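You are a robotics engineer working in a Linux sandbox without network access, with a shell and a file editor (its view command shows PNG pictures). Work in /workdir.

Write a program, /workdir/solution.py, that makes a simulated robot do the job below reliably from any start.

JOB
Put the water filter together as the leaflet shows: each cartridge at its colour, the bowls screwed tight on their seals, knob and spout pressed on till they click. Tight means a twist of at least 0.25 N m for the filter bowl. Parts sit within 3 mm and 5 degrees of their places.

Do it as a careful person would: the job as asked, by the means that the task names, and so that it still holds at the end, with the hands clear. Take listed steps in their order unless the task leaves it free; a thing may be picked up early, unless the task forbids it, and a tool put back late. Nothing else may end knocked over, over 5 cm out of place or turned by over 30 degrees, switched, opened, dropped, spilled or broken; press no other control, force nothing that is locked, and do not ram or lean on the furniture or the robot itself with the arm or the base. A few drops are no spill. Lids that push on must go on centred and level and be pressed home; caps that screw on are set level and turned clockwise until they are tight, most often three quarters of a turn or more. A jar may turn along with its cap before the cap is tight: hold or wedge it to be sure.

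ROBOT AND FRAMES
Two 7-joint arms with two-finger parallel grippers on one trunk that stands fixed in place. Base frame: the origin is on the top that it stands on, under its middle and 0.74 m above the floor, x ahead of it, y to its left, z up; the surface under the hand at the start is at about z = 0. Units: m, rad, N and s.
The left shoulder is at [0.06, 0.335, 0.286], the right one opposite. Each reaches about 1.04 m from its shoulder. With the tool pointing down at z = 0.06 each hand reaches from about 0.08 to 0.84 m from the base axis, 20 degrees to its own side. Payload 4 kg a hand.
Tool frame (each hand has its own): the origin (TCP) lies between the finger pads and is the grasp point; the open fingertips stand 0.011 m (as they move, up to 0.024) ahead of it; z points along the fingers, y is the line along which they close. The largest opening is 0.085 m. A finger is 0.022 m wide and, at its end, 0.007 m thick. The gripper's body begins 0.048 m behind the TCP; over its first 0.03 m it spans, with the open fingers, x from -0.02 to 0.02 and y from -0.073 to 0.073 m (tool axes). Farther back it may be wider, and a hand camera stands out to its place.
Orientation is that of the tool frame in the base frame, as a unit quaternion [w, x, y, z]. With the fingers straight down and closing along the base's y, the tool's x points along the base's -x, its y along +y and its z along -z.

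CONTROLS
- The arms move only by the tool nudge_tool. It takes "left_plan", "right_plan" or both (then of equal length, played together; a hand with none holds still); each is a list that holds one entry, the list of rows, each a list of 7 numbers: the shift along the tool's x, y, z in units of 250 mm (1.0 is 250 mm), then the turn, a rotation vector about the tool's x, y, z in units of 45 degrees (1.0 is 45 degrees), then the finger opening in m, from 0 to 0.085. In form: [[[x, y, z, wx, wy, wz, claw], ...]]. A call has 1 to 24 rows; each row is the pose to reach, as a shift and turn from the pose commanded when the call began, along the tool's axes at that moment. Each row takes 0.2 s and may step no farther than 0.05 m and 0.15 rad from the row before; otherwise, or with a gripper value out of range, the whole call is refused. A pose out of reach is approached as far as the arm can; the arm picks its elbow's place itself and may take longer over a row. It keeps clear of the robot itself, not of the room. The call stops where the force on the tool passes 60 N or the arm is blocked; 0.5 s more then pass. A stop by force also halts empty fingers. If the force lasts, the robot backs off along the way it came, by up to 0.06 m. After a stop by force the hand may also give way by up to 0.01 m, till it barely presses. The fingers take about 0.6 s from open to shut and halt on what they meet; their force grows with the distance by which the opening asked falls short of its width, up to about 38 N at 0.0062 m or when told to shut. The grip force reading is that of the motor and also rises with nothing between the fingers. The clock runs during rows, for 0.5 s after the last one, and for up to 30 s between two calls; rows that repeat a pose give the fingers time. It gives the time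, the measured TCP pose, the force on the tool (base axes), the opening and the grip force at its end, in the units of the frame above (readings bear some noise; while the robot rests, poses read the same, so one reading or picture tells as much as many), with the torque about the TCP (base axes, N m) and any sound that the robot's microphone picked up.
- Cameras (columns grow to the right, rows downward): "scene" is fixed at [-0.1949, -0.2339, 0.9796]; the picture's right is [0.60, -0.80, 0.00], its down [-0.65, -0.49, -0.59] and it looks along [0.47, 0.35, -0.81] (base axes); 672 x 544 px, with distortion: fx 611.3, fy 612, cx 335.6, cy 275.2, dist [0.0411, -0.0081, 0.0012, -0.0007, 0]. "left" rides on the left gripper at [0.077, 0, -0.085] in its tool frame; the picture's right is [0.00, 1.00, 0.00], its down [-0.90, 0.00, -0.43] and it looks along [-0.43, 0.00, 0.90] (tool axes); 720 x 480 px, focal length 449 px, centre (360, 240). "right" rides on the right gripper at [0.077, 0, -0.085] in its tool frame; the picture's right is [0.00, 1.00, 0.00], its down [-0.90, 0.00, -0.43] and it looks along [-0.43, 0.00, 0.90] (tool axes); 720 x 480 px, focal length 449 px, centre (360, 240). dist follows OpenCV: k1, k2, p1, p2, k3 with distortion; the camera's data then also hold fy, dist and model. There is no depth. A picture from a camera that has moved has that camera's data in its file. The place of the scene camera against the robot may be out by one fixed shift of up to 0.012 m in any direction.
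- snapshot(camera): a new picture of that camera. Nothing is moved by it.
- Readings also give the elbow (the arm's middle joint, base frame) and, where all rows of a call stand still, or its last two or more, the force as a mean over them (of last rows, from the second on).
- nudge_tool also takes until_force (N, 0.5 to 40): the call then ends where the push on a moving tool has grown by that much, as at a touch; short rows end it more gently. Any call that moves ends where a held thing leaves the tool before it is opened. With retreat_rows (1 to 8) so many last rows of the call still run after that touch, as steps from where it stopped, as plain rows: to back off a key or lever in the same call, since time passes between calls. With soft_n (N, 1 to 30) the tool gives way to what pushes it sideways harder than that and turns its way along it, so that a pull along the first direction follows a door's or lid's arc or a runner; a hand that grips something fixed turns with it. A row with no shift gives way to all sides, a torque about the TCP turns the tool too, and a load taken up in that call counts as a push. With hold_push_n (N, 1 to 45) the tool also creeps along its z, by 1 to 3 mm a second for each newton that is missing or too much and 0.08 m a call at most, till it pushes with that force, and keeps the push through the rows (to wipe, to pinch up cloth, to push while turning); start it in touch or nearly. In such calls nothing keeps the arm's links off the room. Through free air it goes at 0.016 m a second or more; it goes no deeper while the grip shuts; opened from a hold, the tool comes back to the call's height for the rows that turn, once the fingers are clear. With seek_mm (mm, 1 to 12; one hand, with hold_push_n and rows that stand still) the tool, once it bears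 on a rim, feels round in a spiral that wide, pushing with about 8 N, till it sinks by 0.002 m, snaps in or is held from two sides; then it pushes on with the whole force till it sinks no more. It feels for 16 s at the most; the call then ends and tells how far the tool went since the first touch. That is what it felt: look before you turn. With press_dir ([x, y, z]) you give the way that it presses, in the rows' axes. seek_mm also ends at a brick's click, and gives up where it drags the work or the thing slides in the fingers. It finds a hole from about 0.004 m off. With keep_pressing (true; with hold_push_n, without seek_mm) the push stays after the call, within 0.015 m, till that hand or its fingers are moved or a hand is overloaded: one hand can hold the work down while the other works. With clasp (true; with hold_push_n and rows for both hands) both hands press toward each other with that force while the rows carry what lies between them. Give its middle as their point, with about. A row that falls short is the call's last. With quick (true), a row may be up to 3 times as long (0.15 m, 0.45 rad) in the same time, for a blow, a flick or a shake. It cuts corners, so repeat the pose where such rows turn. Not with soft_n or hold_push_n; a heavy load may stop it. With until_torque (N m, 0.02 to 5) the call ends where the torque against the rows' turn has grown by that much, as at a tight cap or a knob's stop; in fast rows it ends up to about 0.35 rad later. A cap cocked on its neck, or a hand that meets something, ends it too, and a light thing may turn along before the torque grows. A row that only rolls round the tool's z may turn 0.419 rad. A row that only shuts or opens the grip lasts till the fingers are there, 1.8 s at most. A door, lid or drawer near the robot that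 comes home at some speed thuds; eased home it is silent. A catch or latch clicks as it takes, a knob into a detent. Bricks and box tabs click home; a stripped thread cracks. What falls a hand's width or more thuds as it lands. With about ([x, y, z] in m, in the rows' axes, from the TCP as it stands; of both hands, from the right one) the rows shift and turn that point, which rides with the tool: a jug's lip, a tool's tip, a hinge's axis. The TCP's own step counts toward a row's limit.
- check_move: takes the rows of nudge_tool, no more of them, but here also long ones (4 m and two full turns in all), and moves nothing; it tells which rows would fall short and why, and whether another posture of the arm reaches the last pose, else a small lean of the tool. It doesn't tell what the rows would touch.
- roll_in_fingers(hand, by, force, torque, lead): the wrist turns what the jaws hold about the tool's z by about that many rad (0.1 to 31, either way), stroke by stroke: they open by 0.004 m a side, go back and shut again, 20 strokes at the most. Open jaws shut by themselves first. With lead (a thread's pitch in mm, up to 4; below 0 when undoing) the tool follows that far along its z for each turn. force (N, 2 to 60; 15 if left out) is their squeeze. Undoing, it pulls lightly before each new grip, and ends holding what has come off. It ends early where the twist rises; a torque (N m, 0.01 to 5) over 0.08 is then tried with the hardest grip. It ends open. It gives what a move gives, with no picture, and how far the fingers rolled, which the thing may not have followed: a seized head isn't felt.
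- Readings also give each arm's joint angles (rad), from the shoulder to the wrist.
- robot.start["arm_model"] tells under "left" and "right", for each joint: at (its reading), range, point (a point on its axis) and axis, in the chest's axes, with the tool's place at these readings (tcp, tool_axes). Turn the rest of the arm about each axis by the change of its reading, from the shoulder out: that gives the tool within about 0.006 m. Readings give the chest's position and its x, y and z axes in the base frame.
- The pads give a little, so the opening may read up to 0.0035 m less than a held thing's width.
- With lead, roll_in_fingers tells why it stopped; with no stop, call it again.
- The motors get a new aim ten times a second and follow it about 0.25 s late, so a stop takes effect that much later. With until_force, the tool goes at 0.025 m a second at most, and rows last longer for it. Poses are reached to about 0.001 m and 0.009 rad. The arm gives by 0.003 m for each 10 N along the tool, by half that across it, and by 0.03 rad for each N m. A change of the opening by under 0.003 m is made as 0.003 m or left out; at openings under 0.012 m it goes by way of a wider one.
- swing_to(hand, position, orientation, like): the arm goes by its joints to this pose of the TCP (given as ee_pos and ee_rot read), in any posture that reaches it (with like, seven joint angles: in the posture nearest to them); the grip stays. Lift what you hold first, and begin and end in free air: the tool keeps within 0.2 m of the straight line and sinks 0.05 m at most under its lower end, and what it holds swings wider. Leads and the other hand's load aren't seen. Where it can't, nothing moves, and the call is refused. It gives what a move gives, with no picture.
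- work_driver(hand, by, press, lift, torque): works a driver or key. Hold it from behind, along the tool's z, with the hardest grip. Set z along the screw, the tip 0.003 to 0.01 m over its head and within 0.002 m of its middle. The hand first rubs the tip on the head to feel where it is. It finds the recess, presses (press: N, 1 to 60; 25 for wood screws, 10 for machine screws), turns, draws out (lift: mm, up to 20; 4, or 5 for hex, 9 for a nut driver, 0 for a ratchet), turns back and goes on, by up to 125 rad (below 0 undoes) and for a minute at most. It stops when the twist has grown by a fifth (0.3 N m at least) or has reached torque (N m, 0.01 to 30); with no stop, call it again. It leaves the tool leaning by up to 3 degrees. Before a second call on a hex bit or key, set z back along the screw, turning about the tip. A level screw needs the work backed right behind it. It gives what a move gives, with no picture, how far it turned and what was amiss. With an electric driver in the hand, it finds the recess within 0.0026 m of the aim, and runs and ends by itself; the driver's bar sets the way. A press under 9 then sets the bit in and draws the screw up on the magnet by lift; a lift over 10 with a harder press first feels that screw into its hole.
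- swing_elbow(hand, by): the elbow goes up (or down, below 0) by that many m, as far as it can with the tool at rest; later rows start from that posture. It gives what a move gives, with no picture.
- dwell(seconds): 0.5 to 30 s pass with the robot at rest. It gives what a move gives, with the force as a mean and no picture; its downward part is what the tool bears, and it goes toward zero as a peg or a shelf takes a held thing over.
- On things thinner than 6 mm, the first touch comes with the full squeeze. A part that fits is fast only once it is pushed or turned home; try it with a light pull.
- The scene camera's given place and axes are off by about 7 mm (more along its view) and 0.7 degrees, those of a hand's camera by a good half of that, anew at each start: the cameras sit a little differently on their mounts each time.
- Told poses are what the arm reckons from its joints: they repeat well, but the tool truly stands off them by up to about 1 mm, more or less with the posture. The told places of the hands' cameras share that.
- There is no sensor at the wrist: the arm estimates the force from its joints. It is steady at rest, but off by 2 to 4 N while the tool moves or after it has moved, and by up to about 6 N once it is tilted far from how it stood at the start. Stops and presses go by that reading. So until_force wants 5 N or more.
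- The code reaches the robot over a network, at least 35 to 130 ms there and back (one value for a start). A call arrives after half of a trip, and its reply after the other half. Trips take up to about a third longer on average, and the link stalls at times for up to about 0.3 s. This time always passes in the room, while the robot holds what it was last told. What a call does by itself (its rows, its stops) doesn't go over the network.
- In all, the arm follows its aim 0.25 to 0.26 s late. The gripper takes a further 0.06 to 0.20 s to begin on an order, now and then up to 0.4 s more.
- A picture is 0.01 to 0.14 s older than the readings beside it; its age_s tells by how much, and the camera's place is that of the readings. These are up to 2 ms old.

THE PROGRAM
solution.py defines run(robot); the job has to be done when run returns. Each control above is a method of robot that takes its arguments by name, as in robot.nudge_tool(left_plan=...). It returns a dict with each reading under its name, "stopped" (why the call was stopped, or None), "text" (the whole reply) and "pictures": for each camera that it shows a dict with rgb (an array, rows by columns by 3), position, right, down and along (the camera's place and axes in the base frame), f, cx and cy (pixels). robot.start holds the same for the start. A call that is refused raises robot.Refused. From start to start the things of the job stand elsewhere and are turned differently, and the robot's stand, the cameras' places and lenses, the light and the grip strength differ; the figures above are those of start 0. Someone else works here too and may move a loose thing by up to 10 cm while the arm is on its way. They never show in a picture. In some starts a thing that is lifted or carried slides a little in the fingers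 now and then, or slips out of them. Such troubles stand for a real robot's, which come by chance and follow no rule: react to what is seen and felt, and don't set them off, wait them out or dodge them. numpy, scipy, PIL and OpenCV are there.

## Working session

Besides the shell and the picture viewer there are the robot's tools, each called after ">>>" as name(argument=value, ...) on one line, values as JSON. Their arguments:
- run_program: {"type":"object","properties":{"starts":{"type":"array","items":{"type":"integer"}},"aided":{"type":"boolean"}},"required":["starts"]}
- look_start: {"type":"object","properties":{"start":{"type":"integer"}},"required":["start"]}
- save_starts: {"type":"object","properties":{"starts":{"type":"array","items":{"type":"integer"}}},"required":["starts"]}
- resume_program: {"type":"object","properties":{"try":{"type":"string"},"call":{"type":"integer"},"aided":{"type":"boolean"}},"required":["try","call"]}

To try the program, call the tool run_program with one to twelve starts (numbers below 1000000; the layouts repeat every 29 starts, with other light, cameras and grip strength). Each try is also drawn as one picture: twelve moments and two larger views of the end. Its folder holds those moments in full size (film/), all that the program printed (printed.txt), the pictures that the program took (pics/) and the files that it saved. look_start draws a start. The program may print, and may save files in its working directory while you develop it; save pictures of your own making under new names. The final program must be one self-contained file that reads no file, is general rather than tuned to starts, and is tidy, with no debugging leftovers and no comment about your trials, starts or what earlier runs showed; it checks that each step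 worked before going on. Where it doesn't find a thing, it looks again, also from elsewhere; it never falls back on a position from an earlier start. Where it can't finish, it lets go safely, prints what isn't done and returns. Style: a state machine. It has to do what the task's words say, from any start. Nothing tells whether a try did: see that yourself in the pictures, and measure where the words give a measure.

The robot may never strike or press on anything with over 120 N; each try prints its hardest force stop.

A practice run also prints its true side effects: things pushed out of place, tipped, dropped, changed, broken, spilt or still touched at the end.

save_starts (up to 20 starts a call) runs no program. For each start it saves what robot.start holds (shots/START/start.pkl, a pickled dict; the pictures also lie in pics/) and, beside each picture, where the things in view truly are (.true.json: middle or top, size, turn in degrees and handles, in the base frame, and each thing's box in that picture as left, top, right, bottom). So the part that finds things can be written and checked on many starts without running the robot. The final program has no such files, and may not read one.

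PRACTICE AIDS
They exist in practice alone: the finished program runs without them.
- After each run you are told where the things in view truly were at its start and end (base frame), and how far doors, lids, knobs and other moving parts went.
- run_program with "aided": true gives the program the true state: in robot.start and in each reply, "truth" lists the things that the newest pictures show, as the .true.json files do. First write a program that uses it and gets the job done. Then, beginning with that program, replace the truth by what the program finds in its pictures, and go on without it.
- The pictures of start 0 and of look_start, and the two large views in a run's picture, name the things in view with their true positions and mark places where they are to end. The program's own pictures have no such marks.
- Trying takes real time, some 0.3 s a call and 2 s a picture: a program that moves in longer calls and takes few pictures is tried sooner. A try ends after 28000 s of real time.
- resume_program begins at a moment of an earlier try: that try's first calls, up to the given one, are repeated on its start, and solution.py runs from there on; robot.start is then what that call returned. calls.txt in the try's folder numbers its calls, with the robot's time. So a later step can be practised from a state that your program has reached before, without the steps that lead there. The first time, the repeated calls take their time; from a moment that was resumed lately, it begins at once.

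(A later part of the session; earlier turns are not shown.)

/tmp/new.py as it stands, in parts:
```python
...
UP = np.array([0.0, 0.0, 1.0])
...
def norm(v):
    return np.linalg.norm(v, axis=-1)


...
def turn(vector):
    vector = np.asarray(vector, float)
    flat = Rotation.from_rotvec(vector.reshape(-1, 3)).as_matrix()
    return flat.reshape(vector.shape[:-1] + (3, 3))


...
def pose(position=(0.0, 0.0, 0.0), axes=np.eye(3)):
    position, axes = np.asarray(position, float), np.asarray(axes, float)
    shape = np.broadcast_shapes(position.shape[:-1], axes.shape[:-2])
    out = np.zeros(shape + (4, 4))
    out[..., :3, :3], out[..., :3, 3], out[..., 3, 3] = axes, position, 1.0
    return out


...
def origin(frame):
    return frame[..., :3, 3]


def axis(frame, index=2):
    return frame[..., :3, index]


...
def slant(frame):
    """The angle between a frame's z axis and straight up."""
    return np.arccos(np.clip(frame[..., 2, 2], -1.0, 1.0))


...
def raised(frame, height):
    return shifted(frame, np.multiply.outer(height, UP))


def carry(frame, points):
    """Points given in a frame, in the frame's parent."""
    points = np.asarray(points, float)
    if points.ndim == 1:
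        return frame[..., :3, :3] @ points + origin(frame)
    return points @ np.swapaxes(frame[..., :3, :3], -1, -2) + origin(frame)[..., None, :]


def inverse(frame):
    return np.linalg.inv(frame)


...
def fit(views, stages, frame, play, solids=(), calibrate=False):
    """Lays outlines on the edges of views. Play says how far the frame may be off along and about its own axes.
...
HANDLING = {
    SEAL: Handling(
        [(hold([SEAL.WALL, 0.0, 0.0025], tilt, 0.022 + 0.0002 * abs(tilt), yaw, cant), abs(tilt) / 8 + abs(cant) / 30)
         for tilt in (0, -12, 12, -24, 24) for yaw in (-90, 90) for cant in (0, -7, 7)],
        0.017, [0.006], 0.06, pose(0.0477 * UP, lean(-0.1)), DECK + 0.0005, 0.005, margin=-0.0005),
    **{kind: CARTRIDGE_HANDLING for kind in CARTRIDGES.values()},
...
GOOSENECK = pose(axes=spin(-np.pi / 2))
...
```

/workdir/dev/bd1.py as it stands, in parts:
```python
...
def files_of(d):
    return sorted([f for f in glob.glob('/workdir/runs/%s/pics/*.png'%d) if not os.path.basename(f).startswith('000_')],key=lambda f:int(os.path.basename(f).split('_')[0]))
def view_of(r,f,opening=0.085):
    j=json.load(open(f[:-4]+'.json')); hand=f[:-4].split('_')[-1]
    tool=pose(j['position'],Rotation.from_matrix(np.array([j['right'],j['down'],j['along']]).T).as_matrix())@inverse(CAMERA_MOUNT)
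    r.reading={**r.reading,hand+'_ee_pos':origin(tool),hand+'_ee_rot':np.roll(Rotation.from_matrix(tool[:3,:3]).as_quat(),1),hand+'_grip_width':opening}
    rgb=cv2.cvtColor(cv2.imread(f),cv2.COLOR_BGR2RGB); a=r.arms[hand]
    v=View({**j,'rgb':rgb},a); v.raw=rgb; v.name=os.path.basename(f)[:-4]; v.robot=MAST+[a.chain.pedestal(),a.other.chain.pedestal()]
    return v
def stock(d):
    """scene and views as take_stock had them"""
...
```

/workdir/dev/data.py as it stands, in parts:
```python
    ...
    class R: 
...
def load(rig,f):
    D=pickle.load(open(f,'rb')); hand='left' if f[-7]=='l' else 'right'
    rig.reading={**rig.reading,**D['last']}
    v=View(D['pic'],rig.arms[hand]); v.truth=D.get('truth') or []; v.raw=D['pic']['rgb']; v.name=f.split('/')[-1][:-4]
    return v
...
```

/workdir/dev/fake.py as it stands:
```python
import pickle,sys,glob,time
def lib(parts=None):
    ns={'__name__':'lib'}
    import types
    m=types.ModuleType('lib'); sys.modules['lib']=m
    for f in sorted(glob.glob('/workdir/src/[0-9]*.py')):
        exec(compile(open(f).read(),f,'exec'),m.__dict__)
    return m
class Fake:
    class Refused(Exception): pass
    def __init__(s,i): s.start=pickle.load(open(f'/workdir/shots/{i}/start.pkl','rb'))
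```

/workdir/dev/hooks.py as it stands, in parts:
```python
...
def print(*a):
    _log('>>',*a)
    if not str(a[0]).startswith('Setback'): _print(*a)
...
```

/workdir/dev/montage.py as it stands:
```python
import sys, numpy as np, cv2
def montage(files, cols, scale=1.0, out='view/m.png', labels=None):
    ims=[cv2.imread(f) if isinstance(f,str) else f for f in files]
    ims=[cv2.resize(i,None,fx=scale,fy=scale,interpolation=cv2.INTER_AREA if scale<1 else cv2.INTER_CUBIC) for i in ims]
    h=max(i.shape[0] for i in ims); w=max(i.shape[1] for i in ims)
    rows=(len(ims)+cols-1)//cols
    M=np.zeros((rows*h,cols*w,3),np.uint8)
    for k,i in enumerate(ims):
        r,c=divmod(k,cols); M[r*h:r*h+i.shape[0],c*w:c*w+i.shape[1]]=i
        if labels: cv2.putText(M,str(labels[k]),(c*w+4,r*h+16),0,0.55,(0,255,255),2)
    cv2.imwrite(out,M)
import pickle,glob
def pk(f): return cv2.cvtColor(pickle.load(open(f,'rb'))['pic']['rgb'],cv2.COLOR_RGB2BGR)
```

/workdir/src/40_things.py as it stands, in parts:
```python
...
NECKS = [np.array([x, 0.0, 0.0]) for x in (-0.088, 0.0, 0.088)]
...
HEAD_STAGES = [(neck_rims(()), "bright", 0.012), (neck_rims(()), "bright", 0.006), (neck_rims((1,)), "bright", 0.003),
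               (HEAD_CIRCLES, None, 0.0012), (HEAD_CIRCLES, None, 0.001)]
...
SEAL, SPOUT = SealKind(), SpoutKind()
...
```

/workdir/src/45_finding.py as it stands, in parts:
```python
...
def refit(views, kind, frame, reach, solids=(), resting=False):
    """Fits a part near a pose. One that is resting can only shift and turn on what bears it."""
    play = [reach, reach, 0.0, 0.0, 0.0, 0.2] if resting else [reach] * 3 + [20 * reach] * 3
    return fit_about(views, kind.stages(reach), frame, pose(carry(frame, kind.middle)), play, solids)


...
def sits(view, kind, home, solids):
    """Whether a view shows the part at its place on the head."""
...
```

```bash
cd /workdir && cat src/32_outlines.py; sed -n 1,200p src/40_things.py
```

```text
# ---------------------------------------------------------------- outlines
# An outline, seen from eyes (k, 1, 3) given in its own frame, returns its points, their outward directions and the
# stretch of outline that each stands for, which is nil where the point is hidden.

BATCH = 1000


class Turned:
    """A body turned about z. Its profile lists (radius, height) with the material on the left.

    The corners listed as creases show where both their faces do, or from all sides if the body is clear.
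    """

    def __init__(self, profile, count=40, creases=(), only=None, place=(0.0, 0.0, 0.0), clear=False):
        self.profile, self.place, self.clear = np.array(profile, float), np.array(place, float), clear
        steps = np.diff(self.profile, axis=0)
        self.normals = unit(steps[:, ::-1] * [1, -1])
        self.radial = axis(spin((np.arange(count) + 0.5) * 2 * np.pi / count), 0)
        convex = np.sum(self.normals[:-1] * steps[1:], axis=1) < 0
        self.rims = [(i + 1, convex[i], i + 1 in creases) for i in range(len(convex)) if only is None or i + 1 in only]
        counts = np.round(norm(steps) / self.profile[:, 0].max() * count / 8).astype(int)
        self.walls = [(i, n) for i, n in enumerate(counts) if n and abs(self.normals[i, 0]) > 0.5 and only is None]

    def __call__(self, eyes):
        eyes, pieces = eyes - self.place, []
        for i, convex, crease in self.rims:
            points = self.profile[i, 0] * self.radial + self.profile[i, 1] * UP
            faces = [across * self.radial + upward * UP for across, upward in self.normals[i - 1:i + 1]]
            first, second = (np.sum(face * (eyes - points), axis=-1) > 0 for face in faces)
            shown = (first ^ second) & convex | (first & second | self.clear) & crease
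            stretch = np.cross(UP, self.radial) * 2 * np.pi * self.profile[i, 0] / len(points)
            pieces.append((points, sum(faces), stretch * shown[..., None]))
        for i, count in self.walls:
            step, (across, upward) = (self.profile[i + 1] - self.profile[i]) / count, self.normals[i]
            radii, heights = (self.profile[i] + np.outer(np.arange(count) + 0.5, step)).T[..., None]
            offset = self.profile[i] @ self.normals[i] - upward * eyes[..., 2]
            cosine = offset / (across * norm(eyes[..., :2]) + 1e-12)
            for side in (-1, 1):
                angle = heading(eyes) + side * np.arccos(np.clip(cosine, -1, 1))
                radial = np.stack([np.cos(angle), np.sin(angle), 0 * angle], axis=-1)
                stretch = (step[0] * radial + step[1] * UP) * (np.abs(cosine) < 1)[..., None]
                pieces.append((radii * radial + heights * UP, radial * across, stretch))
        points, outward, stretch = joined(pieces)
        return points + self.place, outward, stretch


class Tube:
    """A bent tube along a line of points."""

    def __init__(self, line, radius):
        self.middles, self.steps, self.radius = (line[1:] + line[:-1]) / 2, np.diff(line, axis=0), radius

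    def __call__(self, eyes):
        across = unit(np.cross(self.steps, self.middles - eyes))
        return joined([(self.middles + side * self.radius * across, side * across, self.steps) for side in (-1, 1)])


class Border:
    """The straight edges of a flat face, given by its corners."""

    def __init__(self, corners, spacing=0.012, sides=None):
        corners, pieces = np.array(corners, float), []
        for i in range(len(corners)) if sides is None else sides:
            edge = corners[(i + 1) % len(corners)] - corners[i]
            count = math.ceil(norm(edge) / spacing)
            points = corners[i] + np.outer((np.arange(count) + 0.5) / count, edge)
            pieces.append((points[None], corners[i] + edge / 2 - corners.mean(axis=0), edge / count))
        self.piece = joined(pieces)

    def __call__(self, eyes):
        return joined([(self.piece[0] + 0 * eyes, *self.piece[1:])])


def joined(pieces):
    return tuple(np.concatenate(arrays, axis=1) for arrays in zip(*(np.broadcast_arrays(*piece) for piece in pieces)))


def cylinder(radius, length, count=40, **options):
    return Turned([(0.0, 0.0), (radius, 0.0), (radius, length), (0.0, length)], count, **options)


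def rectangle(low, high, height, **options):
    return Border([(low[0], low[1], height), (high[0], low[1], height), (high[0], high[1], height),
                   (low[0], high[1], height)], **options)


def trace(view, outlines, frames):
    """Outlines at frames (k, 4, 4) in a view: their points, and those points' pixels, normals and lengths."""
    relative = inverse(view.camera) @ frames
    points, outward, stretch = joined([outline(origin(inverse(relative))[:, None]) for outline in outlines])
    seen, rotation = carry(relative, points), np.swapaxes(relative[:, :3, :3], 1, 2)
    plane = np.cross(stretch @ rotation, seen)
    plane *= np.sign(np.sum(plane * (outward @ rotation), axis=-1))[..., None]
    lengths = norm(plane[..., :2]) * view.focal / np.maximum(seen[..., 2], 0.005) ** 2 * (seen[..., 2] > 0.02)
    return points, view.pixels(seen), unit(plane[..., :2]), lengths


def contrast(view, clear, layer, outlines, frames, gap):
    """How much of each outline has the colour inside and not outside, and how much of it is in sight, as shares."""
    if len(frames) > BATCH:
        return np.hstack([contrast(view, clear, layer, outlines, frames[i:i + BATCH], gap)
                          for i in range(0, len(frames), BATCH)])
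    _, pixels, normals, lengths = trace(view, outlines, frames)
    step = normals * np.maximum(gap * view.focal / norm(origin(frames) - origin(view.camera)), 1.5)[:, None, None]
    shown = lengths * sample(clear, pixels + step) / np.maximum(lengths.sum(axis=1, keepdims=True), 1e-9)
    match = sample(view.layers[layer], pixels - step) * (1 - sample(view.layers[layer], pixels + step))
    return (shown * match).sum(axis=1), shown.sum(axis=1)


class Sighting:
    """The edges of a view within reach of an outline: those of a colour's layer, or without one, any."""

    def __init__(self, view, clear, layer, outlines, frame, reach):
        points, pixels, normals, lengths = (item[0] for item in trace(view, outlines, frame[None]))
        shown = (lengths > 0.05) & (sample(clear, pixels) > 0.99)
        self.view, self.points, self.pixels, self.normals = view, points[shown], pixels[shown], normals[shown]
        self.weights = np.minimum(lengths[shown], 6.0) / 6.0
        self.span = max(reach * view.focal / np.median(norm(carry(frame, points) - origin(view.camera))), 2.0)
        count = round(2 * min(self.span, 60.0))
        offsets = np.arange(-count - 2, count + 3) / 2
        beside = np.multiply.outer([-1.0, 0.0, 1.0], self.normals[:, ::-1] * [1, -1])
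        places = (self.pixels + beside)[:, :, None] + offsets[:, None] * self.normals[:, None]
        lines = sample(view.layers[layer] if layer else view.rgb, places).mean(axis=0)
        drop = lines[:, :-2] - lines[:, 2:]
        strength = drop / 0.06 if layer else norm(drop) / (1.5 + 0.035 * lines[:, 1:-1].mean(axis=2))
        before, here, after = strength[:, :-2], strength[:, 1:-1], strength[:, 2:]
        self.peaks = np.where((here >= before) & (here > after), here, 0.0).astype(np.float32)
        between_samples = 0.25 * (before - after) / np.minimum(before - 2 * here + after, -1e-6)
        self.offsets = offsets[2:-2] + np.clip(between_samples, -0.25, 0.25)

    def shifts(self, frame):
        """How far each point of the outline moves outward, in pixels, when it is put at that frame."""
        return np.sum((self.view.project(carry(frame, self.points)) - self.pixels) * self.normals, axis=1)

    def strongest(self):
        """For each point, the offset of the likeliest edge, and whether there is one."""
        merit = self.peaks * (self.peaks > 1) / (1 + (self.offsets / self.span) ** 2)
        best = (np.arange(len(merit)), merit.argmax(axis=1))
        return self.offsets[best], merit[best] > 0

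    def votes(self, shifts, blur):
        """How much of the outline lies on edges for each row of shifts, give or take that many pixels."""
        spread = gaussian_filter1d(ramp(self.peaks, 0.6, 2.0), 2 * blur, axis=1, mode="constant") * 5 * blur
        table = np.pad(np.tanh(1.3 * spread), ((0, 0), (1, 1))) * self.weights[:, None].astype(np.float32)
        columns = np.clip(2 * shifts + table.shape[1] / 2, 0, table.shape[1] - 1).astype(np.int32)
        return table.ravel()[columns + np.arange(len(table), dtype=np.int32) * table.shape[1]].sum(axis=1)


def moved(frame, change):
    """The frame shifted and turned by six numbers along its own axes."""
    return frame @ pose(change[:3], turn(change[3:]))


def hunt(sightings, slopes, state):
    """The step from a state that lays most of the outlines on edges: a swarm of tries that draws ever closer."""
    weight = sum(sighting.weights.sum() for sighting in sightings)
    stiffness = sum(slope.T * sighting.weights @ slope / sighting.span ** 2
                    for sighting, slope in zip(sightings, slopes))
    chance, steps = np.random.default_rng(0), np.zeros((1, len(state)))
    for width in (0.45, 0.2, 0.12, 0.07, 0.04):
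        precision = stiffness / weight * len(state) / (2 * width) ** 2 + np.eye(len(state)) / (2 * width)
        spread = np.linalg.cholesky(np.linalg.inv(precision))
        tries = np.resize(steps, (2000, len(state))) + chance.normal(size=(2000, len(state))) @ spread.T
        steps = np.vstack([steps, tries]).astype(np.float32)
        merit = sum(sighting.votes(steps @ slope.T.astype(np.float32), max(0.4 * width * sighting.span, 0.8))
                    for sighting, slope in zip(sightings, slopes))
        steps = steps[np.argsort(0.01 * weight * np.sum((state + steps) ** 2, axis=1) - merit)[:60]]
    return steps[0]


def fit(views, stages, frame, play, solids=(), calibrate=False):
    """Lays outlines on the edges of views. Play says how far the frame may be off along and about its own axes.

    Each stage is outlines, a layer (or None) and a reach in m. Returns the frame and the share of the outline in
    sight that lies on an edge. With calibrate, the way the camera sits on its mount is fitted as well.
    """
    arm, clears = views[0].arm, [view.clear(solids) for view in views]
    play = np.append(play, [0.006] * 3 + [0.01] * 3 if calibrate else [0.0] * 6)
    basis, lens, state, share = np.diag(play)[:, play > 0], arm.lens, np.zeros(np.count_nonzero(play)), 0.0

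    def placed(values):
        change = basis @ values
        arm.lens = moved(lens, change[6:])
        return moved(frame, change[:6])

    def shifts(values):
        current = placed(values)
        return np.concatenate([sighting.shifts(current) for sighting in sightings])

    def slopes():
        nearby = np.column_stack([shifts(state + 1e-3 * step) for step in np.eye(len(state))])
        return (nearby - shifts(state)[:, None]) / 1e-3

    for outlines, layer, reach in stages:
        sightings = [Sighting(view, clear, layer, outlines, placed(state), reach) for view, clear in zip(views, clears)]
        sizes = [len(sighting.points) for sighting in sightings]
        offsets, hits = (np.concatenate(items) for items in zip(*(sighting.strongest() for sighting in sightings)))
        if hits.sum() < 8:
            return placed(0 * state), 0.0
        if layer is None and reach > 0.002:
            state = state + hunt(sightings, np.split(slopes(), np.cumsum(sizes)[:-1]), state)
            continue
        weights = np.concatenate([sighting.weights for sighting in sightings])
        scale = np.repeat([sighting.span for sighting in sightings], sizes) / 4
        for _ in range(5):
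            miss, slope = shifts(state) - offsets, slopes()
            trust = weights * hits / (scale ** 2 + miss ** 2)
            curvature = slope.T * trust @ slope + np.eye(len(state))
            state = state - np.linalg.solve(curvature, slope.T @ (trust * miss) + state)
        share = np.sum(weights * hits * (np.abs(shifts(state) - offsets) < 2.5 * scale)) / weights.sum()
    return placed(state), share

# ---------------------------------------------------------------- the things
# The head's frame stands under its middle neck, x toward the tap end, y toward its back. The board's stands under
# its middle boss, x toward the spout's holder. A part's stands at the end that goes onto the head, z upward.

NECKS = [np.array([x, 0.0, 0.0]) for x in (-0.088, 0.0, 0.088)]
STEM, SOCKET = np.array([0.175, -0.027, 0.0]), np.array([0.1751, 0.018, 0.0])
BOSSES, HOLDER = [np.array([x, 0.0, 0.0]) for x in (-0.08, 0.0, 0.08)], np.array([0.154, 0.0, 0.0])
DECK, BOARD_TOP, SHOULDER = 0.034, 0.008, 0.02
BOARD_END, BOARD_MIDDLE = np.array([-0.118, 0.0, 0.0]), np.array([0.032, 0.0, 0.0])
IN_HOLDER = pose(HOLDER + 0.0215 * UP, lean(0.033)) @ pose(-0.01 * UP)
TABLE = Block(pose(), [-2.0, -2.0, -0.5], [2.0, 2.0, 0.0])


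def disc(place, radius, height, count=32):
    return Turned([(radius, 0.0), (radius, height), (0.0, height)], count, creases=(1,), only=(1,), place=place)


def neck_rims(creases):
    return [Turned([(0.0222, 0.05), (0.0203, 0.05), (0.0203, DECK)], 48, creases, (1,), neck) for neck in NECKS]


HEAD_BODY = [rectangle((-0.134, -0.0475), (0.214, 0.0475), 0.025, spacing=0.025)]
HEAD_CIRCLES = neck_rims((1,)) + [disc(STEM, 0.012, 0.042), disc(SOCKET, 0.0106, 0.056)]
HEAD_STAGES = [(neck_rims(()), "bright", 0.012), (neck_rims(()), "bright", 0.006), (neck_rims((1,)), "bright", 0.003),
               (HEAD_CIRCLES, None, 0.0012), (HEAD_CIRCLES, None, 0.001)]
BOARD_PLANK = [rectangle((-0.118, -0.036), (0.182, 0.036), BOARD_TOP)]
BOARD_EDGES = BOARD_PLANK + [disc(boss, 0.0212, 0.025) for boss in BOSSES]
LEAFLET_FACE = [(-0.21, 0, 0.265), (-0.21, -0.0965, 0), (0.21, -0.0965, 0), (0.21, 0, 0.265)]
LEAFLET_EDGES = [Border(LEAFLET_FACE, 0.03, (0, 1, 2))]


def post(frame, place, radius, height, foot=0.0):
    return Rod(carry(frame, place + foot * UP), carry(frame, place + height * UP), radius)


def head_solids(head):
    return [Block(head, [-0.134, -0.0475, 0.0], [0.214, 0.0475, DECK]),
            Block(head, [-0.156, -0.012, 0.0], [0.236, 0.012, 0.007]),
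            Rod(carry(head, [-0.104, 0.04, 0.017]), carry(head, [-0.104, 0.066, 0.017]), 0.007),
            post(head, STEM, 0.012, 0.042), post(head, STEM, 0.0035, 0.053), post(head, SOCKET, 0.0106, 0.056)
            ] + [post(head, neck, *size) for neck in NECKS for size in ((0.0225, 0.05), (0.005, 0.06))]


def board_solids(board):
    return [Block(board, [-0.118, -0.036, 0.0], [0.182, 0.036, BOARD_TOP]), post(board, HOLDER, 0.01, 0.032)
            ] + [post(board, boss, *size) for boss in BOSSES for size in ((0.0256, SHOULDER), (0.0212, 0.025))]


def leaflet_solids(leaflet):
    """The two leaves of the folded card."""
    return [Block(leaflet @ pose([0.0, side * 0.0965, 0.0], turn([side * 0.349, 0.0, 0.0])),
                  [-0.215, -0.008, 0.0], [0.215, 0.008, 0.287]) for side in (-1, 1)]


class Kind:
    """A kind of part: its size, its looks and the ways it can rest on a flat top."""

    def __init__(self, name, layer, radius, length, outline, details=()):
        self.name, self.layer, self.radius, self.length = name, layer, radius, length
        self.outline, self.details = list(outline), list(details) or list(outline)
        self.rough = [cylinder(radius, length, 12)]
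        self.middle, self.gap = length / 2 * UP, 0.004
        self.core = np.outer(np.linspace(0.15, 0.85, 5), length * UP)
        self.rods = [(np.zeros(3), length * UP, radius)]
        self.rests = np.concatenate([pose(self.middle)[None], self.lying(12, np.pi)]) @ pose(-self.middle)
        self.stagings = np.concatenate([self.rests[:1], self.lying(6) @ pose(-self.middle)])

    def lying(self, count, sweep=2 * np.pi):
        """Poses of the part's middle as it lies on its side, x upward."""
        return pose(self.radius * UP, spin(np.arange(count) * sweep / count) @ lean(-np.pi / 2))

    def stages(self, reach):
        """How to fit the part from that far off: by its colour where it has only one, else by all its edges at once."""
        coarse = (self.outline, self.layer) if self.layer in ("red", "blue") else (self.details, None)
        return [(*coarse, reach), (*coarse, max(reach / 2.5, 0.002)),
                (self.details, None, 0.0015), (self.details, None, 0.001)]

    def solids(self, frame):
        return [Rod(carry(frame, a), carry(frame, b), radius) for a, b, radius in self.rods]

    def balls(self):
        """Balls that fill the part."""
        return np.array([[*point, radius] for a, b, radius in self.rods for point in
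                         np.linspace(a + 0.7 * radius * unit(b - a), b - 0.7 * radius * unit(b - a), 4)])

    def lowest(self, frame):
        balls = self.balls()
        return np.min(carry(frame, balls[:, :3])[:, 2] - balls[:, 3])

    def set_on(self, frame, spot):
        """The frame, tilted as it is, at which the part touches the table over a spot."""
        return shifted(frame, spot - carry(frame, self.middle) * [1, 1, 0] - self.lowest(frame) * UP)


class SealKind(Kind):
    WALL = 0.0268

    def __init__(self):
        section = [(0.0244, 0.005), (0.0244, 0.0), (0.0293, 0.0), (0.0293, 0.005), (0.0244, 0.005), (0.0244, 0.0)]
        super().__init__("seal", "red", 0.0293, 0.005, [Turned(section, 48, only=(1, 2, 3, 4))])
        self.rough, self.gap = [Turned(section, 12, only=(1, 2, 3, 4))], 0.002
        corners = self.WALL * axis(spin(np.arange(13) * np.pi / 6), 0) + self.middle
        self.core, self.rods = corners[1:], [(a, b, 0.0026) for a, b in zip(corners, corners[1:])]
        tilts = np.concatenate([np.eye(3)[None], spin(np.arange(8) * np.pi / 4) @ lean(0.35)])
        self.rests = pose(self.middle, tilts) @ pose(-self.middle)
        self.stagings = self.rests[:1]

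    def balls(self):
        return np.column_stack([self.core, np.full(len(self.core), 0.003)])


class SpoutKind(Kind):
    """The spout; its gooseneck reaches out along x. The tube mirrors the table but for a bright streak."""

    def __init__(self):
        bend = np.array([(0, 52), (0, 67), (0, 82), (0, 97), (0, 112), (0.4, 121), (4, 132), (11.2, 140), (20.6, 145),
                         (31, 146.6), (42, 146.3), (52.9, 142), (59.6, 132), (60.5, 121), (60.5, 105)]) / 1000
        line = np.insert(CubicSpline(np.arange(len(bend)), bend)(np.linspace(0, len(bend) - 1, 43)), 1, 0.0, axis=1)
        boss = Turned([(0.0, 0.0205), (0.0087, 0.0205), (0.0087, 0.045), (0.0037, 0.0505)], 24)
        streak = Tube(np.vstack([0.003 * UP, 0.027 * UP, line[::3]]), 0.002)
        super().__init__("spout", "streak", 0.0085, 0.151, [streak], [Tube(line, 0.0037), boss])
        self.line, self.rough, self.core, self.middle, self.gap = line, [streak], line[::6], line[8], 0.002
        self.rods = [(np.zeros(3), 0.0205 * UP, 0.004), (0.0205 * UP, 0.05 * UP, 0.0085)]
        self.rods += [(line[a], line[b], 0.0045) for a, b in itertools.pairwise((0, 15, 21, 27, 33, 37, 42))]
        self.rests = np.concatenate([self.lying(48) @ pose([-0.0025, 0, 0], lean(-0.05) @ spin(side * np.pi / 2))
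                                     for side in (-1, 1)]) @ pose(-self.middle)
        self.stagings = self.rests[::8]


def cartridge_kind(colour):
    """A cartridge is the same at both ends: a bore with a bevel, and a white collar."""
    end = np.array([(0.0, 3.0), (5.5, 3.0), (8.4, 0.0), (17.0, 0.0), (18.0, 1.6), (18.0, 8.6), (17.7, 20.0)]) / 1000
    creases = (1, 2, 3, 10, 11, 12) + (() if colour == "white" else (4, 5, 8, 9))
    body = Turned(np.vstack([end, end[::-1] * [1, -1] + [0.0, 0.104]]), 32, creases)
    layer = "green" if colour == "green" else "grey"
    return Kind(f"{colour} cartridge", layer, 0.018, 0.104, [cylinder(0.0177, 0.104)], [body])


SEAL, SPOUT = SealKind(), SpoutKind()
CARTRIDGES = {colour: cartridge_kind(colour) for colour in ("white", "green", "black")}
KNOB_PROFILE = [(0.0, 0.0), (0.0135, 0.0), (0.0135, 0.023), (0.012, 0.025), (0.0, 0.025)]
KNOB = Kind("knob", "blue", 0.0137, 0.025, [Turned(KNOB_PROFILE)], [Turned(KNOB_PROFILE, creases=(1, 3))])
BOWL_OUTSIDE = Turned([(0.0, 0.0), (0.029, 0.0), (0.029, 0.012), (0.0275, 0.015), (0.0275, 0.072), (0.0281, 0.074),
                       (0.0281, 0.1025), (0.0225, 0.107), (0.0, 0.107)])
BOWL_INSIDE = Turned([(0.0, 0.0), (0.0244, 0.0), (0.0244, 0.099), (0.019, 0.104), (0.0, 0.104)],
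                     creases=(1,), clear=True)
BOWL = Kind("bowl", "grey", 0.0285, 0.107, [cylinder(0.026, 0.107)], [BOWL_OUTSIDE, BOWL_INSIDE])
CYLINDERS = [*CARTRIDGES.values(), BOWL]
```

```bash
cd /workdir && cat dev/data.py && nproc && cat > dev/se1.py <<'EOF'
from bd1 import *
import sys
def calibrated(d):
    """rig, heads per arm, pictures after the calibration"""
    sc,V=stock(d); r=sc.rig; F=files_of(d); heads={}
    n=len(V); rest=F[n:]
    # near looks: pictures that aim at the head from close by
    near={}
    for f in rest[:16]:
        v=view_of(r,f); c=inverse(sc.head)@v.told
        aim=origin(c)+axis(c)*(0.05-c[2,3])/axis(c)[2]
        dist=norm(aim-origin(c))
        if abs(aim[1])<0.012 and min(abs(aim[0]-x) for x in (0.15,0.0,-0.05))<0.012 and dist<0.205 and len(near.setdefault(v.arm,[]))<4:
            near[v.arm].append(v)
    for a,vs in near.items():
        far=[v for v in V[-4:] if v.arm is a]; head=sc.head
        for _ in range(2): head,share=fit(far+vs,HEAD_STAGES,pose(origin(head)*[1,1,0],head[:3,:3]),[0.01,0.01,0.0002,0,0,0.03],calibrate=True)
        heads[a]=head
    return sc,heads,rest
def checks(sc,heads,rest):
    r=sc.rig
    for f in rest:
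        j=json.load(open(f[:-4]+'.json')); a=r.arms[f[:-4].split('_')[-1]]
        if a not in heads: continue
        c=inverse(heads[a]); p=carry(c,np.array(j['position'])); al=c[:3,:3]@np.array(j['along'])
        aim=p+al*(0.0365-p[2])/al[2]; dist=norm(aim-p)
        for k,nk in enumerate(NECKS):
            if norm((aim-nk)[:2])<0.006 and 0.205<dist<0.30:
                yield f,a,k,dist
if __name__=='__main__':
    d=sys.argv[1]; sc,heads,rest=calibrated(d)
    print({a.name:origin(h).round(4) for a,h in heads.items()}, HANDLING[SEAL].home)
    for f,a,k,dist in checks(sc,heads,rest):
        v=view_of(sc.rig,f); home=heads[a]@pose(NECKS[k]+HANDLING[SEAL].home*UP)@GOOSENECK
        ask,s1=refit([v],SEAL,raised(home,0.01),0.007,()); fr,s2=refit([v],SEAL,home,0.003,())
        print(v.name,k,'%.3f'%dist,'askew',(carry(inverse(home),origin(ask))*1000).round(1),'%.2f %.2f'%(slant(ask),s1),'| home',(carry(inverse(home),origin(fr))*1000).round(1),'%.2f %.2f'%(slant(fr),s2),sits(v,SEAL,home,()))
EOF
cd dev && python se1.py 097_start627
```

```text
import sys,glob,pickle,os,time; sys.path.insert(0,'/workdir/dev')
from fake import lib,Fake
from montage import montage
m=lib(); globals().update({k:v for k,v in m.__dict__.items() if not k.startswith('__')})
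def rig_of(start):
    class R: 
        class Refused(Exception): pass
    r=R(); r.start=start; return Rig(r)
def rig_for(d):
    n=int(d.rstrip('/').split('start')[-1]); f=d+'/start.pkl'
    return rig_of(pickle.load(open(f if os.path.exists(f) else '/workdir/shots/%d/start.pkl'%(n%29),'rb')))
def load(rig,f):
    D=pickle.load(open(f,'rb')); hand='left' if f[-7]=='l' else 'right'
    rig.reading={**rig.reading,**D['last']}
    v=View(D['pic'],rig.arms[hand]); v.truth=D.get('truth') or []; v.raw=D['pic']['rgb']; v.name=f.split('/')[-1][:-4]
    return v
def bgr(v): return cv2.cvtColor(v.raw,cv2.COLOR_RGB2BGR)
def layers(v,solids=()):
    L=v.layers; im=np.zeros(v.raw.shape,np.float32)
    for k,c in (('red',(0,0,255)),('green',(0,255,0)),('blue',(255,0,0)),('grey',(130,130,130))): im+=L[k][...,None]*np.array(c,np.float32)
    c=v.clear(solids); im[c==0]=im[c==0]*.5+np.array([70,0,70]); return np.clip(im,0,255).astype(np.uint8)
def dots(im,uv,col=(255,0,255),sc=1):
    for u in np.reshape(uv,(-1,2)):
        if np.all(np.abs(u)<5000): cv2.circle(im,(int(round((u[0]+.5)*sc-.5)),int(round((u[1]+.5)*sc-.5))),0 if sc==1 else 1,col,-1)
    return im
def run_views(d,which=None):
    """views of a logged try, with the final lenses"""
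    d=glob.glob('/workdir/runs/'+d+'*')[0]; r=rig_for(d); M=pickle.load(open(d+'/meta.pkl','rb'))
    files=sorted([f for f in glob.glob(d+'/pics/*.png') if not os.path.basename(f).startswith('000_')],key=lambda f:int(os.path.basename(f).split('_')[0]))
    assert len(files)>=len(M),(len(files),len(M))
    for x in M: r.arms[x['hand']].lens=x['lens']
    for i,(x,f) in enumerate(zip(M,files)):
        if which is None or (which(x) if callable(which) else i in which):
            r.reading={**r.reading,**x['last']}; rgb=cv2.cvtColor(cv2.imread(f),cv2.COLOR_BGR2RGB)
            v=View({**x['pic'],'rgb':rgb},r.arms[x['hand']]); v.raw=rgb; v.truth=x['truth']; v.meta=x; v.name='%s#%d'%(d.split('/')[-1],i); v.index=i
            yield v
2
{} 0.0345
```

```bash
cd /workdir/dev && cat > /tmp/a.py <<'EOF'
import sys; sys.path.insert(0,'/workdir/dev')
from bd1 import *
d='097_start627'; sc,V=stock(d); print(len(V),[v.name for v in V]); F=files_of(d)
for f in F[:40]:
    j=json.load(open(f[:-4]+'.json')); c=inverse(sc.head); p=carry(c,np.array(j['position'])); al=c[:3,:3]@np.array(j['along'])
    aim=p+al*(0.05-p[2])/al[2]; print(os.path.basename(f),aim.round(3),round(norm(aim-p),3))
EOF
python /tmp/a.py; grep -n "def viewpoints" -A22 ../src/*.py
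```

```text
7 ['005_left', '010_right', '015_left', '022_left', '025_left', '034_right', '037_right']
005_left.png [-0.145 -0.021  0.05 ] 0.576
010_right.png [ 0.525 -0.019  0.05 ] 0.575
015_left.png [ 0.183 -0.038  0.05 ] 0.537
022_left.png [ 0.045 -0.056  0.05 ] 0.368
025_left.png [ 0.127 -0.022  0.05 ] 0.406
034_right.png [ 0.094 -0.017  0.05 ] 0.37
037_right.png [ 0.033 -0.05   0.05 ] 0.38
041_right.png [0.121 0.01  0.05 ] 0.17
046_right.png [0.167 0.018 0.05 ] 0.159
050_right.png [0.    0.033 0.05 ] 0.192
053_right.png [-0.02   0.008  0.05 ] 0.186
062_left.png [ 0.126 -0.008  0.05 ] 0.16
066_left.png [0.15  0.027 0.05 ] 0.161
069_left.png [0.027 0.021 0.05 ] 0.233
073_left.png [-0.076 -0.001  0.05 ] 0.17
076_left.png [-0.141 -0.099  0.05 ] 0.212
079_left.png [-0.112 -0.093  0.05 ] 0.21
087_right.png [-0.132 -0.126  0.05 ] 0.148
108_left.png [-0.15  -0.112  0.05 ] 0.216
111_left.png [-0.134 -0.099  0.05 ] 0.227
120_right.png [-0.13  -0.139  0.05 ] 0.16
127_right.png [-0.087 -0.029  0.05 ] 0.162
143_left.png [-0.118  0.001  0.05 ] 0.201
147_left.png [-0.097 -0.027  0.05 ] 0.212
153_left.png [-0.114 -0.022  0.05 ] 0.239
156_left.png [-0.122 -0.012  0.05 ] 0.254
159_left.png [-0.105 -0.023  0.05 ] 0.211
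162_left.png [-0.096 -0.026  0.05 ] 0.214
169_left.png [-0.113 -0.022  0.05 ] 0.238
172_left.png [-0.122 -0.011  0.05 ] 0.252
175_left.png [-0.105 -0.023  0.05 ] 0.212
178_left.png [-0.096 -0.028  0.05 ] 0.214
184_left.png [-0.045 -0.105  0.05 ] 0.214
187_left.png [-0.032 -0.091  0.05 ] 0.196
196_right.png [-0.055 -0.138  0.05 ] 0.148
215_left.png [-0.04  -0.098  0.05 ] 0.216
218_left.png [-0.016 -0.137  0.05 ] 0.225
225_right.png [-0.046 -0.149  0.05 ] 0.162
237_right.png [-0.074 -0.025  0.05 ] 0.161
254_left.png [-0.114  0.016  0.05 ] 0.202
../src/55_plans.py:205:def viewpoints(target, distance):
../src/55_plans.py-206-    """Camera poses that show a point a little above the picture's middle, with their slants and distances."""
../src/55_plans.py-207-    slants, bearings, rolls, spans = (grid.ravel() for grid in np.meshgrid(
../src/55_plans.py-208-        [0.1, 0.35, 0.6, 0.85], np.arange(10) * np.pi / 5, np.arange(8) * np.pi / 4, [distance, 1.35 * distance]))
../src/55_plans.py-209-    sights = spin(bearings) @ lean(slants) @ DOWNWARD @ spin(rolls)
../src/55_plans.py-210-    return pose(target - spans[:, None] * sights[..., 2], sights @ turn([-0.15, 0.0, 0.0])), slants, spans
../src/55_plans.py-211-
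```

```bash
cd /workdir/dev && cat > se1.py <<'EOF'
from bd1 import *
import sys
def aim_of(f,head,z):
    j=json.load(open(f[:-4]+'.json')); R=np.array([j['right'],j['down'],j['along']]).T@turn([0.15,0,0]); c=inverse(head)
    p=carry(c,np.array(j['position'])); al=c[:3,:3]@R[:,2]; aim=p+al*(z-p[2])/al[2]
    return aim,norm(aim-p)
def calibrated(d):
    """rig, heads per arm, pictures after the calibration"""
    sc,V=stock(d); r=sc.rig; F=files_of(d); heads={}
    n=len(V); rest=F[n:]; near={}
    for f in rest[:24]:
        aim,dist=aim_of(f,sc.head,0.05); a=r.arms[f[:-4].split('_')[-1]]
        if abs(aim[1])<0.012 and min(abs(aim[0]-x) for x in (0.15,0.0,-0.05))<0.012 and dist<0.235 and len(near.setdefault(a,[]))<4:
            near[a].append(view_of(r,f))
    for a,vs in near.items():
        far=[v for v in V[-4:] if v.arm is a]; head=sc.head
        for _ in range(2): head,share=fit(far+vs,HEAD_STAGES,pose(origin(head)*[1,1,0],head[:3,:3]),[0.01,0.01,0.0002,0,0,0.03],calibrate=True)
        heads[a]=head
    return sc,heads,rest[7:]
def checks(sc,heads,rest):
    r=sc.rig
    for f in rest:
        a=r.arms[f[:-4].split('_')[-1]]
        if a not in heads: continue
        aim,dist=aim_of(f,heads[a],0.037)
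        for k,nk in enumerate(NECKS):
            if norm((aim-nk)[:2])<0.005 and (abs(dist-0.2125)<0.006 or abs(dist-0.287)<0.006 or abs(dist-0.2425)<0.008):
                yield f,a,k,dist
if __name__=='__main__':
    d=sys.argv[1]; sc,heads,rest=calibrated(d)
    print({a.name:origin(h).round(4) for a,h in heads.items()}, HANDLING[SEAL].home)
    for f,a,k,dist in checks(sc,heads,rest):
        v=view_of(sc.rig,f); home=heads[a]@pose(NECKS[k]+HANDLING[SEAL].home*UP)@GOOSENECK
        ask,s1=refit([v],SEAL,raised(home,0.01),0.007,()); fr,s2=refit([v],SEAL,home,0.003,())
        print(v.name,k,'%.3f'%dist,'askew',(carry(inverse(home),origin(ask))*1000).round(1),'%.2f %.2f'%(slant(ask),s1),'| home',(carry(inverse(home),origin(fr))*1000).round(1),'%.2f %.2f'%(slant(fr),s2),sits(v,SEAL,home,()))
EOF
python se1.py 097_start627
```

```text
{'right': array([3.441e-01, 1.903e-01, 3.000e-04]), 'left': array([ 0.3456,  0.1901, -0.0008])} 0.0345
143_left 0 0.212 askew [ 1.  -0.2 -0.2] 0.20 0.89 | home [ 1.  -0.2 -0.5] 0.17 0.86 False
147_left 0 0.211 askew [-0.8 -1.3  9.1] 0.18 0.57 | home [ 1.3 -0.  -1.3] 0.04 0.86 False
153_left 0 0.242 askew [ 0.6 -0.1  6.1] 0.18 0.73 | home [ 0.9 -0.  -1.1] 0.01 0.83 True
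156_left 0 0.242 askew [0.2 1.1 6.7] 0.24 0.67 | home [ 1.   0.1 -0.9] 0.03 0.74 True
159_left 0 0.212 askew [ 0.1 -0.1  8.1] 0.18 0.69 | home [ 1.  -0.1 -0.9] 0.02 0.83 False
162_left 0 0.213 askew [-1.1 -1.6  9.6] 0.20 0.55 | home [ 1.1 -0.4 -1.2] 0.04 0.88 False
169_left 0 0.241 askew [ 0.7 -0.1  6.2] 0.17 0.72 | home [ 1.   0.1 -0.8] 0.02 0.82 True
172_left 0 0.240 askew [0.2 1.4 7.3] 0.24 0.64 | home [ 1.2  0.1 -1. ] 0.03 0.73 True
175_left 0 0.213 askew [-0.1  0.2  8.3] 0.19 0.69 | home [ 0.9  0.1 -1. ] 0.01 0.86 False
178_left 0 0.212 askew [-0.7 -1.2  9.1] 0.22 0.58 | home [ 1.3 -0.2 -1.3] 0.03 0.83 False
254_left 0 0.211 askew [-0.6  0.2  6.8] 0.23 1.00 | home [-0.6  0.2  6.5] 0.22 1.00 False
258_left 0 0.213 askew [ 0.  -0.1  5.9] 0.02 0.72 | home [-0.2 -0.3  4.3] 0.07 0.73 True
329_left 1 0.211 askew [1.  0.6 3. ] 0.04 0.80 | home [ 1.   0.3 -0.3] 0.07 0.81 True
332_left 0 0.240 askew [-0.3  0.   7.2] 0.22 1.00 | home [-0.2 -0.1  6. ] 0.21 1.00 False
336_left 0 0.241 askew [-0.9 -3.   7.1] 0.03 0.69 | home [-0.7 -2.3  5.8] 0.03 0.68 False
342_left 0 0.245 askew [-0.2 -1.4  5.9] 0.10 0.77 | home [-0.2 -1.3  5.5] 0.10 0.81 False
345_left 0 0.247 askew [-1.2 -0.1  8.4] 0.12 0.64 | home [-0.4 -0.2  3.8] 0.01 0.79 False
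351_left 0 0.244 askew [ 0.8 -0.3  1.8] 0.08 0.72 | home [ 0.1 -0.4  3.5] 0.06 0.75 True
354_left 0 0.245 askew [ 0.1 -1.1  7.4] 0.22 0.68 | home [-0.6  1.3  5.4] 0.02 0.73 False
361_left 0 0.245 askew [ 0.1 -0.4  2.7] 0.11 0.79 | home [-0.1 -0.6  2.6] 0.04 0.75 True
364_left 0 0.245 askew [-0.7 -2.1  6.4] 0.18 0.68 | home [0.9 2.2 5.2] 0.12 0.68 False
370_left 0 0.245 askew [-0.  -0.4  4.6] 0.07 0.70 | home [ 0.1 -0.5  4. ] 0.07 0.76 True
373_left 0 0.246 askew [ 0.2 -1.9  7. ] 0.18 0.69 | home [ 0.2 -0.5  3.6] 0.02 0.69 True
379_left 0 0.245 askew [-0.4  0.6  7.2] 0.10 0.70 | home [-0.  -0.3  4.7] 0.07 0.75 False
383_left 0 0.246 askew [-2.9 -0.4  7. ] 0.01 0.78 | home [-0.7 -0.3  3.9] 0.01 0.81 True
389_left 0 0.245 askew [-0.6 -0.4  7.2] 0.22 1.00 | home [-0.6 -0.6  5.5] 0.20 1.00 False
392_left 0 0.247 askew [-2.8 -2.5  7.8] 0.01 0.81 | home [-0.9 -1.1  4.4] 0.01 0.79 False
398_left 0 0.244 askew [-0.5 -0.5  7.7] 0.22 1.00 | home [-0.2 -0.3  4.9] 0.21 1.00 False
401_left 0 0.247 askew [-1.4 -4.8  9.1] 0.06 0.75 | home [-0.5 -1.6  5.3] 0.01 0.66 False
408_left 0 0.245 askew [-0.3 -1.3  6.5] 0.10 0.79 | home [-0.2 -1.2  6.2] 0.10 0.79 False
411_left 0 0.247 askew [-0.7 -2.3  6.1] 0.18 0.69 | home [1.1 2.3 5.5] 0.11 0.64 False
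422_right 0 0.245 askew [0.1 0.3 6. ] 0.21 1.00 | home [0.2 0.3 5.3] 0.19 1.00 False
435_left 0 0.247 askew [-0.6 -0.2  3.8] 0.01 0.79 | home [-0.6 -0.2  3.8] 0.01 0.70 True
438_left 0 0.246 askew [-1.2 -2.9  7.2] 0.02 0.71 | home [-0.7 -1.3  4.9] 0.01 0.67 False
445_left 0 0.246 askew [0.3 0.3 3.5] 0.07 0.83 | home [0.3 0.3 3.4] 0.06 0.81 True
448_left 0 0.246 askew [-2.9  2.   7.7] 0.06 0.80 | home [-1.9  1.3  6. ] 0.05 0.81 False
454_left 0 0.246 askew [-0.5 -0.7  9.9] 0.24 1.00 | home [-0.2 -0.2  5.1] 0.21 1.00 False
457_left 0 0.247 askew [0.2 0.5 5.1] 0.04 0.77 | home [1.3 2.2 5.3] 0.11 0.70 False
463_left 0 0.247 askew [-0.3  0.   4.6] 0.04 0.79 | home [-0.4 -0.2  3.9] 0.04 0.82 True
466_left 0 0.249 askew [-2.9  1.4  7.7] 0.04 0.85 | home [-1.3 -0.   4.9] 0.02 0.76 False
472_left 0 0.245 askew [-0.6  1.2  6.9] 0.06 0.78 | home [-0.3  1.1  6.5] 0.12 0.77 False
475_left 0 0.246 askew [-2.2 -0.6  6.7] 0.01 0.85 | home [-0.5 -0.5  4.2] 0.00 0.84 True
484_right 0 0.248 askew [-0.2  0.3  7.5] 0.23 1.00 | home [-0.   0.3  5.2] 0.20 1.00 False
497_left 0 0.249 askew [ 0.  -0.2  2.2] 0.05 0.84 | home [ 0.1 -0.2  2. ] 0.05 0.83 True
500_left 0 0.249 askew [ 0.1 -2.4  6.5] 0.00 0.76 | home [ 0.2 -1.6  5.2] 0.02 0.61 False
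511_right 0 0.246 askew [0.1 0.5 6.2] 0.14 0.95 | home [0.  0.5 4.9] 0.11 0.92 False
514_right 0 0.250 askew [1.  0.3 5.4] 0.06 0.69 | home [2.3 0.4 5.1] 0.11 0.68 False
```

```bash
cd /workdir/dev && ls ../runs | sed 's/_start.*//' | sort | uniq -c | tail -32 | awk '{printf "%s:%s ",$2,$1}'; echo; grep -l "seal at the .* neck does not sit right" ../runs/*/printed.txt | sed 's/.*runs.//;s/.printed.txt//' | tr '\n' ' '; cat > se2.py <<'EOF'
from se1 import *
out=sys.argv[1]; D=[]
for d in sys.argv[2:]:
    try: sc,heads,rest=calibrated(d)
    except Exception as e: print(d,'fail',e); continue
    n=0
    for f,a,k,dist in checks(sc,heads,rest):
        D.append(dict(d=d,f=f,hand=a.name,k=k,dist=dist,head=heads[a],lens=a.lens,leaflet=sc.leaflet)); n+=1
    print(d,n,flush=True)
pickle.dump(D,open(out,'wb'))
EOF
A=$(ls ../runs | grep -E '^(091|092|094|097)_' ); echo "$A" | wc -l
(python se2.py /tmp/se_a.pkl $(echo "$A" | awk 'NR%2==0') > /tmp/se_a.log 2>&1 &) ; timeout 570 python se2.py /tmp/se_b.pkl $(echo "$A" | awk 'NR%2==1') | tr '\n' ';'
```

```text
065:6 066:12 067:12 068:1 069:1 070:1 071:1 072:12 073:12 074:1 075:1 076:1 077:1 078:1 079:6 080:1 081:1 082:1 083:1 084:1 085:1 086:12 087:8 088:1 089:1 090:8 091:12 093:12 094:12 095:1 096:8 097:12 
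091_start590 093_start604 093_start606 094_start618 097_start623 097_start624 097_start627 097_start628 36
091_start586 3;091_start588 4;091_start590 10;091_start592 3;091_start594 3;091_start596 0;094_start609 3;094_start611 5;094_start613 3;094_start615 3;094_start617 0;094_start619 3;097_start621 3;097_start623 7;097_start625 3;097_start627 47;097_start629 3;097_start631 4;
```

```bash
cd /workdir/dev && sleep 5; cat /tmp/se_a.log | tr '\n' ';'; echo; ls ../runs/086_start*/ | head -12; grep -l "seal at the .* neck does not sit right" ../runs/*/*.txt | sed 's/.*runs.//' | tr '\n' ' '; cat hooks.py | head -70
```

```text
091_start587 3;091_start589 3;091_start591 3;091_start593 3;091_start595 4;091_start597 3;094_start610 3;094_start612 4;094_start614 6;094_start616 4;094_start618 6;094_start620 4;097_start622 4;097_start624 9;097_start626 4;097_start628 11;097_start630 3;097_start632 3;
../runs/086_start558/:
calls.txt
film
film.png
log.txt
meta.pkl
pics
printed.txt
solution.py
start.pkl

../runs/086_start559/:
040_start239/log.txt 086_start567/log.txt 087_start572/log.txt 087_start574/log.txt 087_start576/log.txt 090_start580/log.txt 090_start585/log.txt 091_start590/printed.txt 093_start604/printed.txt 093_start606/printed.txt 094_start618/printed.txt 097_start623/printed.txt 097_start624/printed.txt 097_start627/printed.txt 097_start628/printed.txt 
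# ======== development hooks
import pickle as _pk, functools as _ft, time as _tm, traceback as _tb
_S={'n':0,'truth':[],'job':None,'state':'','meta':[]}
_LOG=open('log.txt','w')
def _log(*a): _print('%6.1f'%_S['job'].rig.reading['clock'],*a,flush=True,file=_LOG)
import builtins as _b
_print=_b.print
def print(*a):
    _log('>>',*a)
    if not str(a[0]).startswith('Setback'): _print(*a)
def _mm(v,d=1): return (np.asarray(v)*1000).round(d).tolist()
def _err(kind,frame):
    c=carry(frame,[0.0285,0,0.0755] if kind is SPOUT else kind.middle)
    tt=[t for t in _S['truth'] if kind.name in t['name']]
    if not tt: return 'at %s tilt %.0f'%(_mm(c,0),np.degrees(slant(frame)))
    t=min(tt,key=lambda t:norm(c-t['centre']))
    s='err %s tilt %.0f/%s'%(_mm(c-t['centre']),np.degrees(slant(frame)),t['tilt'])
    if kind is BOWL and 60<t['tilt']<120: s+=' yawerr %.0f'%np.degrees(wrap(heading(axis(frame))-np.radians(t['yaw']-90)))
    if kind is SPOUT: s+=' yawerr %.0f'%np.degrees(wrap(heading(axis(frame,0))-np.radians(t['yaw']-90)))
    return s
_cmd=Arm.command
def _command(self,control,**k):
    f0=self.read('contact_force'); p0=origin(self.tool); r=_cmd(self,control,**k)
    if 'until_force' in k and r['stopped']: _log('   TOUCH',_S['state'],_S['job'].step.kind.name.split()[-1],'grew %.1f'%((self.read('contact_force')-f0)@unit(p0-origin(self.tool))),'abs %.1f'%norm(self.read('contact_force')),'went %.1f'%(1000*norm(p0-origin(self.tool))))
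    if control=='snapshot':
        _S['truth']=r.get('truth') or []; p=r['pictures'][self.name]; j=_S['job']
        _S['meta'].append(dict(hand=self.name,pic={a:b for a,b in p.items() if a!='rgb'},truth=_S['truth'],state=_S['state'],lens=self.lens,step=j.step and j.step.name,
            grasp=j.move and j.move.grasp,heads={a.name:h for a,h in j.heads.items()},leaflet=j.scene.leaflet,board=j.scene.board,parts=[(q.kind.name,q.frame,q.seated) for q in j.scene.parts],
            last={a:b for a,b in self.rig.reading.items() if a not in('pictures','text','truth','arm_model')}))
        _pk.dump(_S['meta'],open('meta.pkl','wb'))
    elif control=='swing_to': _S['swings']=_S.get('swings',0)+1; _log('   swing',r['stopped'] or '')
    elif control=='roll_in_fingers': _log('  roll',r.get('fingers rolled'),r.get('stopped'),'z',_mm(self.tool[2,3]),r.get('heard',''))
    elif control=='nudge_tool':
        if 'hold_push_n' in k: _log('  push',k['hold_push_n'],'z',_mm(self.tool[2,3]),r[self.name+'_contact_force'],r.get('heard',''),r['stopped'] or '')
        elif r.get('heard') or 'out of reach' in r['text'] or (r['stopped'] and 'as much as' not in r['stopped']): _log('  !!',r.get('heard',''),r['stopped'],'reach' if 'out of reach' in r['text'] else '')
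    elif control=='check_move' and 'fall short' in r['text']: _log('  check_move:',r['text'][:160].replace('\n',' '))
    return r
Arm.command=_command
def _wrap(name):
    f=getattr(Job,name)
    @_ft.wraps(f)
    def g(self):
        _S['job']=self; _S['state']=name; t=_tm.process_time()
        if name not in('choose',): _log(name,'[%s]'%(self.step and self.step.name) if name in('examine','screw','snap_on') else '','#%d'%len(_S['meta']))
        r=f(self)
        if name in('take_stock','look_closer'):
            for a in self.arms: _log('  ',a.name,'head',_mm(origin(self.heads[a])),np.degrees(heading(axis(self.heads[a],0))).round(2),'lens',_mm(origin(a.lens)),_mm(turn_vector(a.lens[:3,:3])))
        if name in('take_stock','search'): _log('   lost',[p.kind.name for p in self.scene.lost()])
        if name=='take_stock' and 'ONLY' in globals(): self.steps=[q for q in self.steps if ONLY(q)]
        if name=='examine' and self.step.part.frame is not None: _log('  ',_err(self.step.kind,self.step.part.frame))
        if name=='plan' and r!=self.drag:
            m=self.move; _log('  ',m.arm.name,'hold',_mm(origin(m.grasp),0),'tilt %.0f'%np.degrees(np.arctan2(-m.grasp[0,2],-m.grasp[2,2])),'on head' if self.on_head(m.target) else 'STAGING %s'%_mm(origin(m.target),0),'cpu %.1f'%(_tm.process_time()-t))
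        if name=='pick': _log('   width',self.move.arm.width,self.move.arm.read('finger_force'))
        return r
    setattr(Job,name,g)
for _n in ('survey','take_stock','look_closer','search','choose','examine','loosen','plan','drag','pick','bring','lower','shed','check','screw','unscrew','snap_on','recover','finish'): _wrap(_n)
_fih=fit_in_hand
def fit_in_hand(views,tool,kind,frame,taken):
    r=_fih(views,tool,kind,frame,taken); _log('   hand',[v.arm.name[0] for v in views],'expected',_err(kind,frame),'fitted',_err(kind,r)); return r
_feel=Arm.feel
def _f(self,goal,*a,**k):
    r=_feel(self,goal,*a,**k); _log('   feel short %.1f z %.1f'%(r*1000,self.tool[2,3]*1000)); return r
Arm.feel=_f
_refit=refit
def refit(views,kind,frame,reach,*a,**k):
    r=_refit(views,kind,frame,reach,*a,**k)
    if reach<0.0065: _log('   refit',len(views),'share %.2f moved %.1f'%(r[1],1000*norm(origin(r[0])-origin(frame))),_err(kind,r[0]))
    return r
_sits=sits
```

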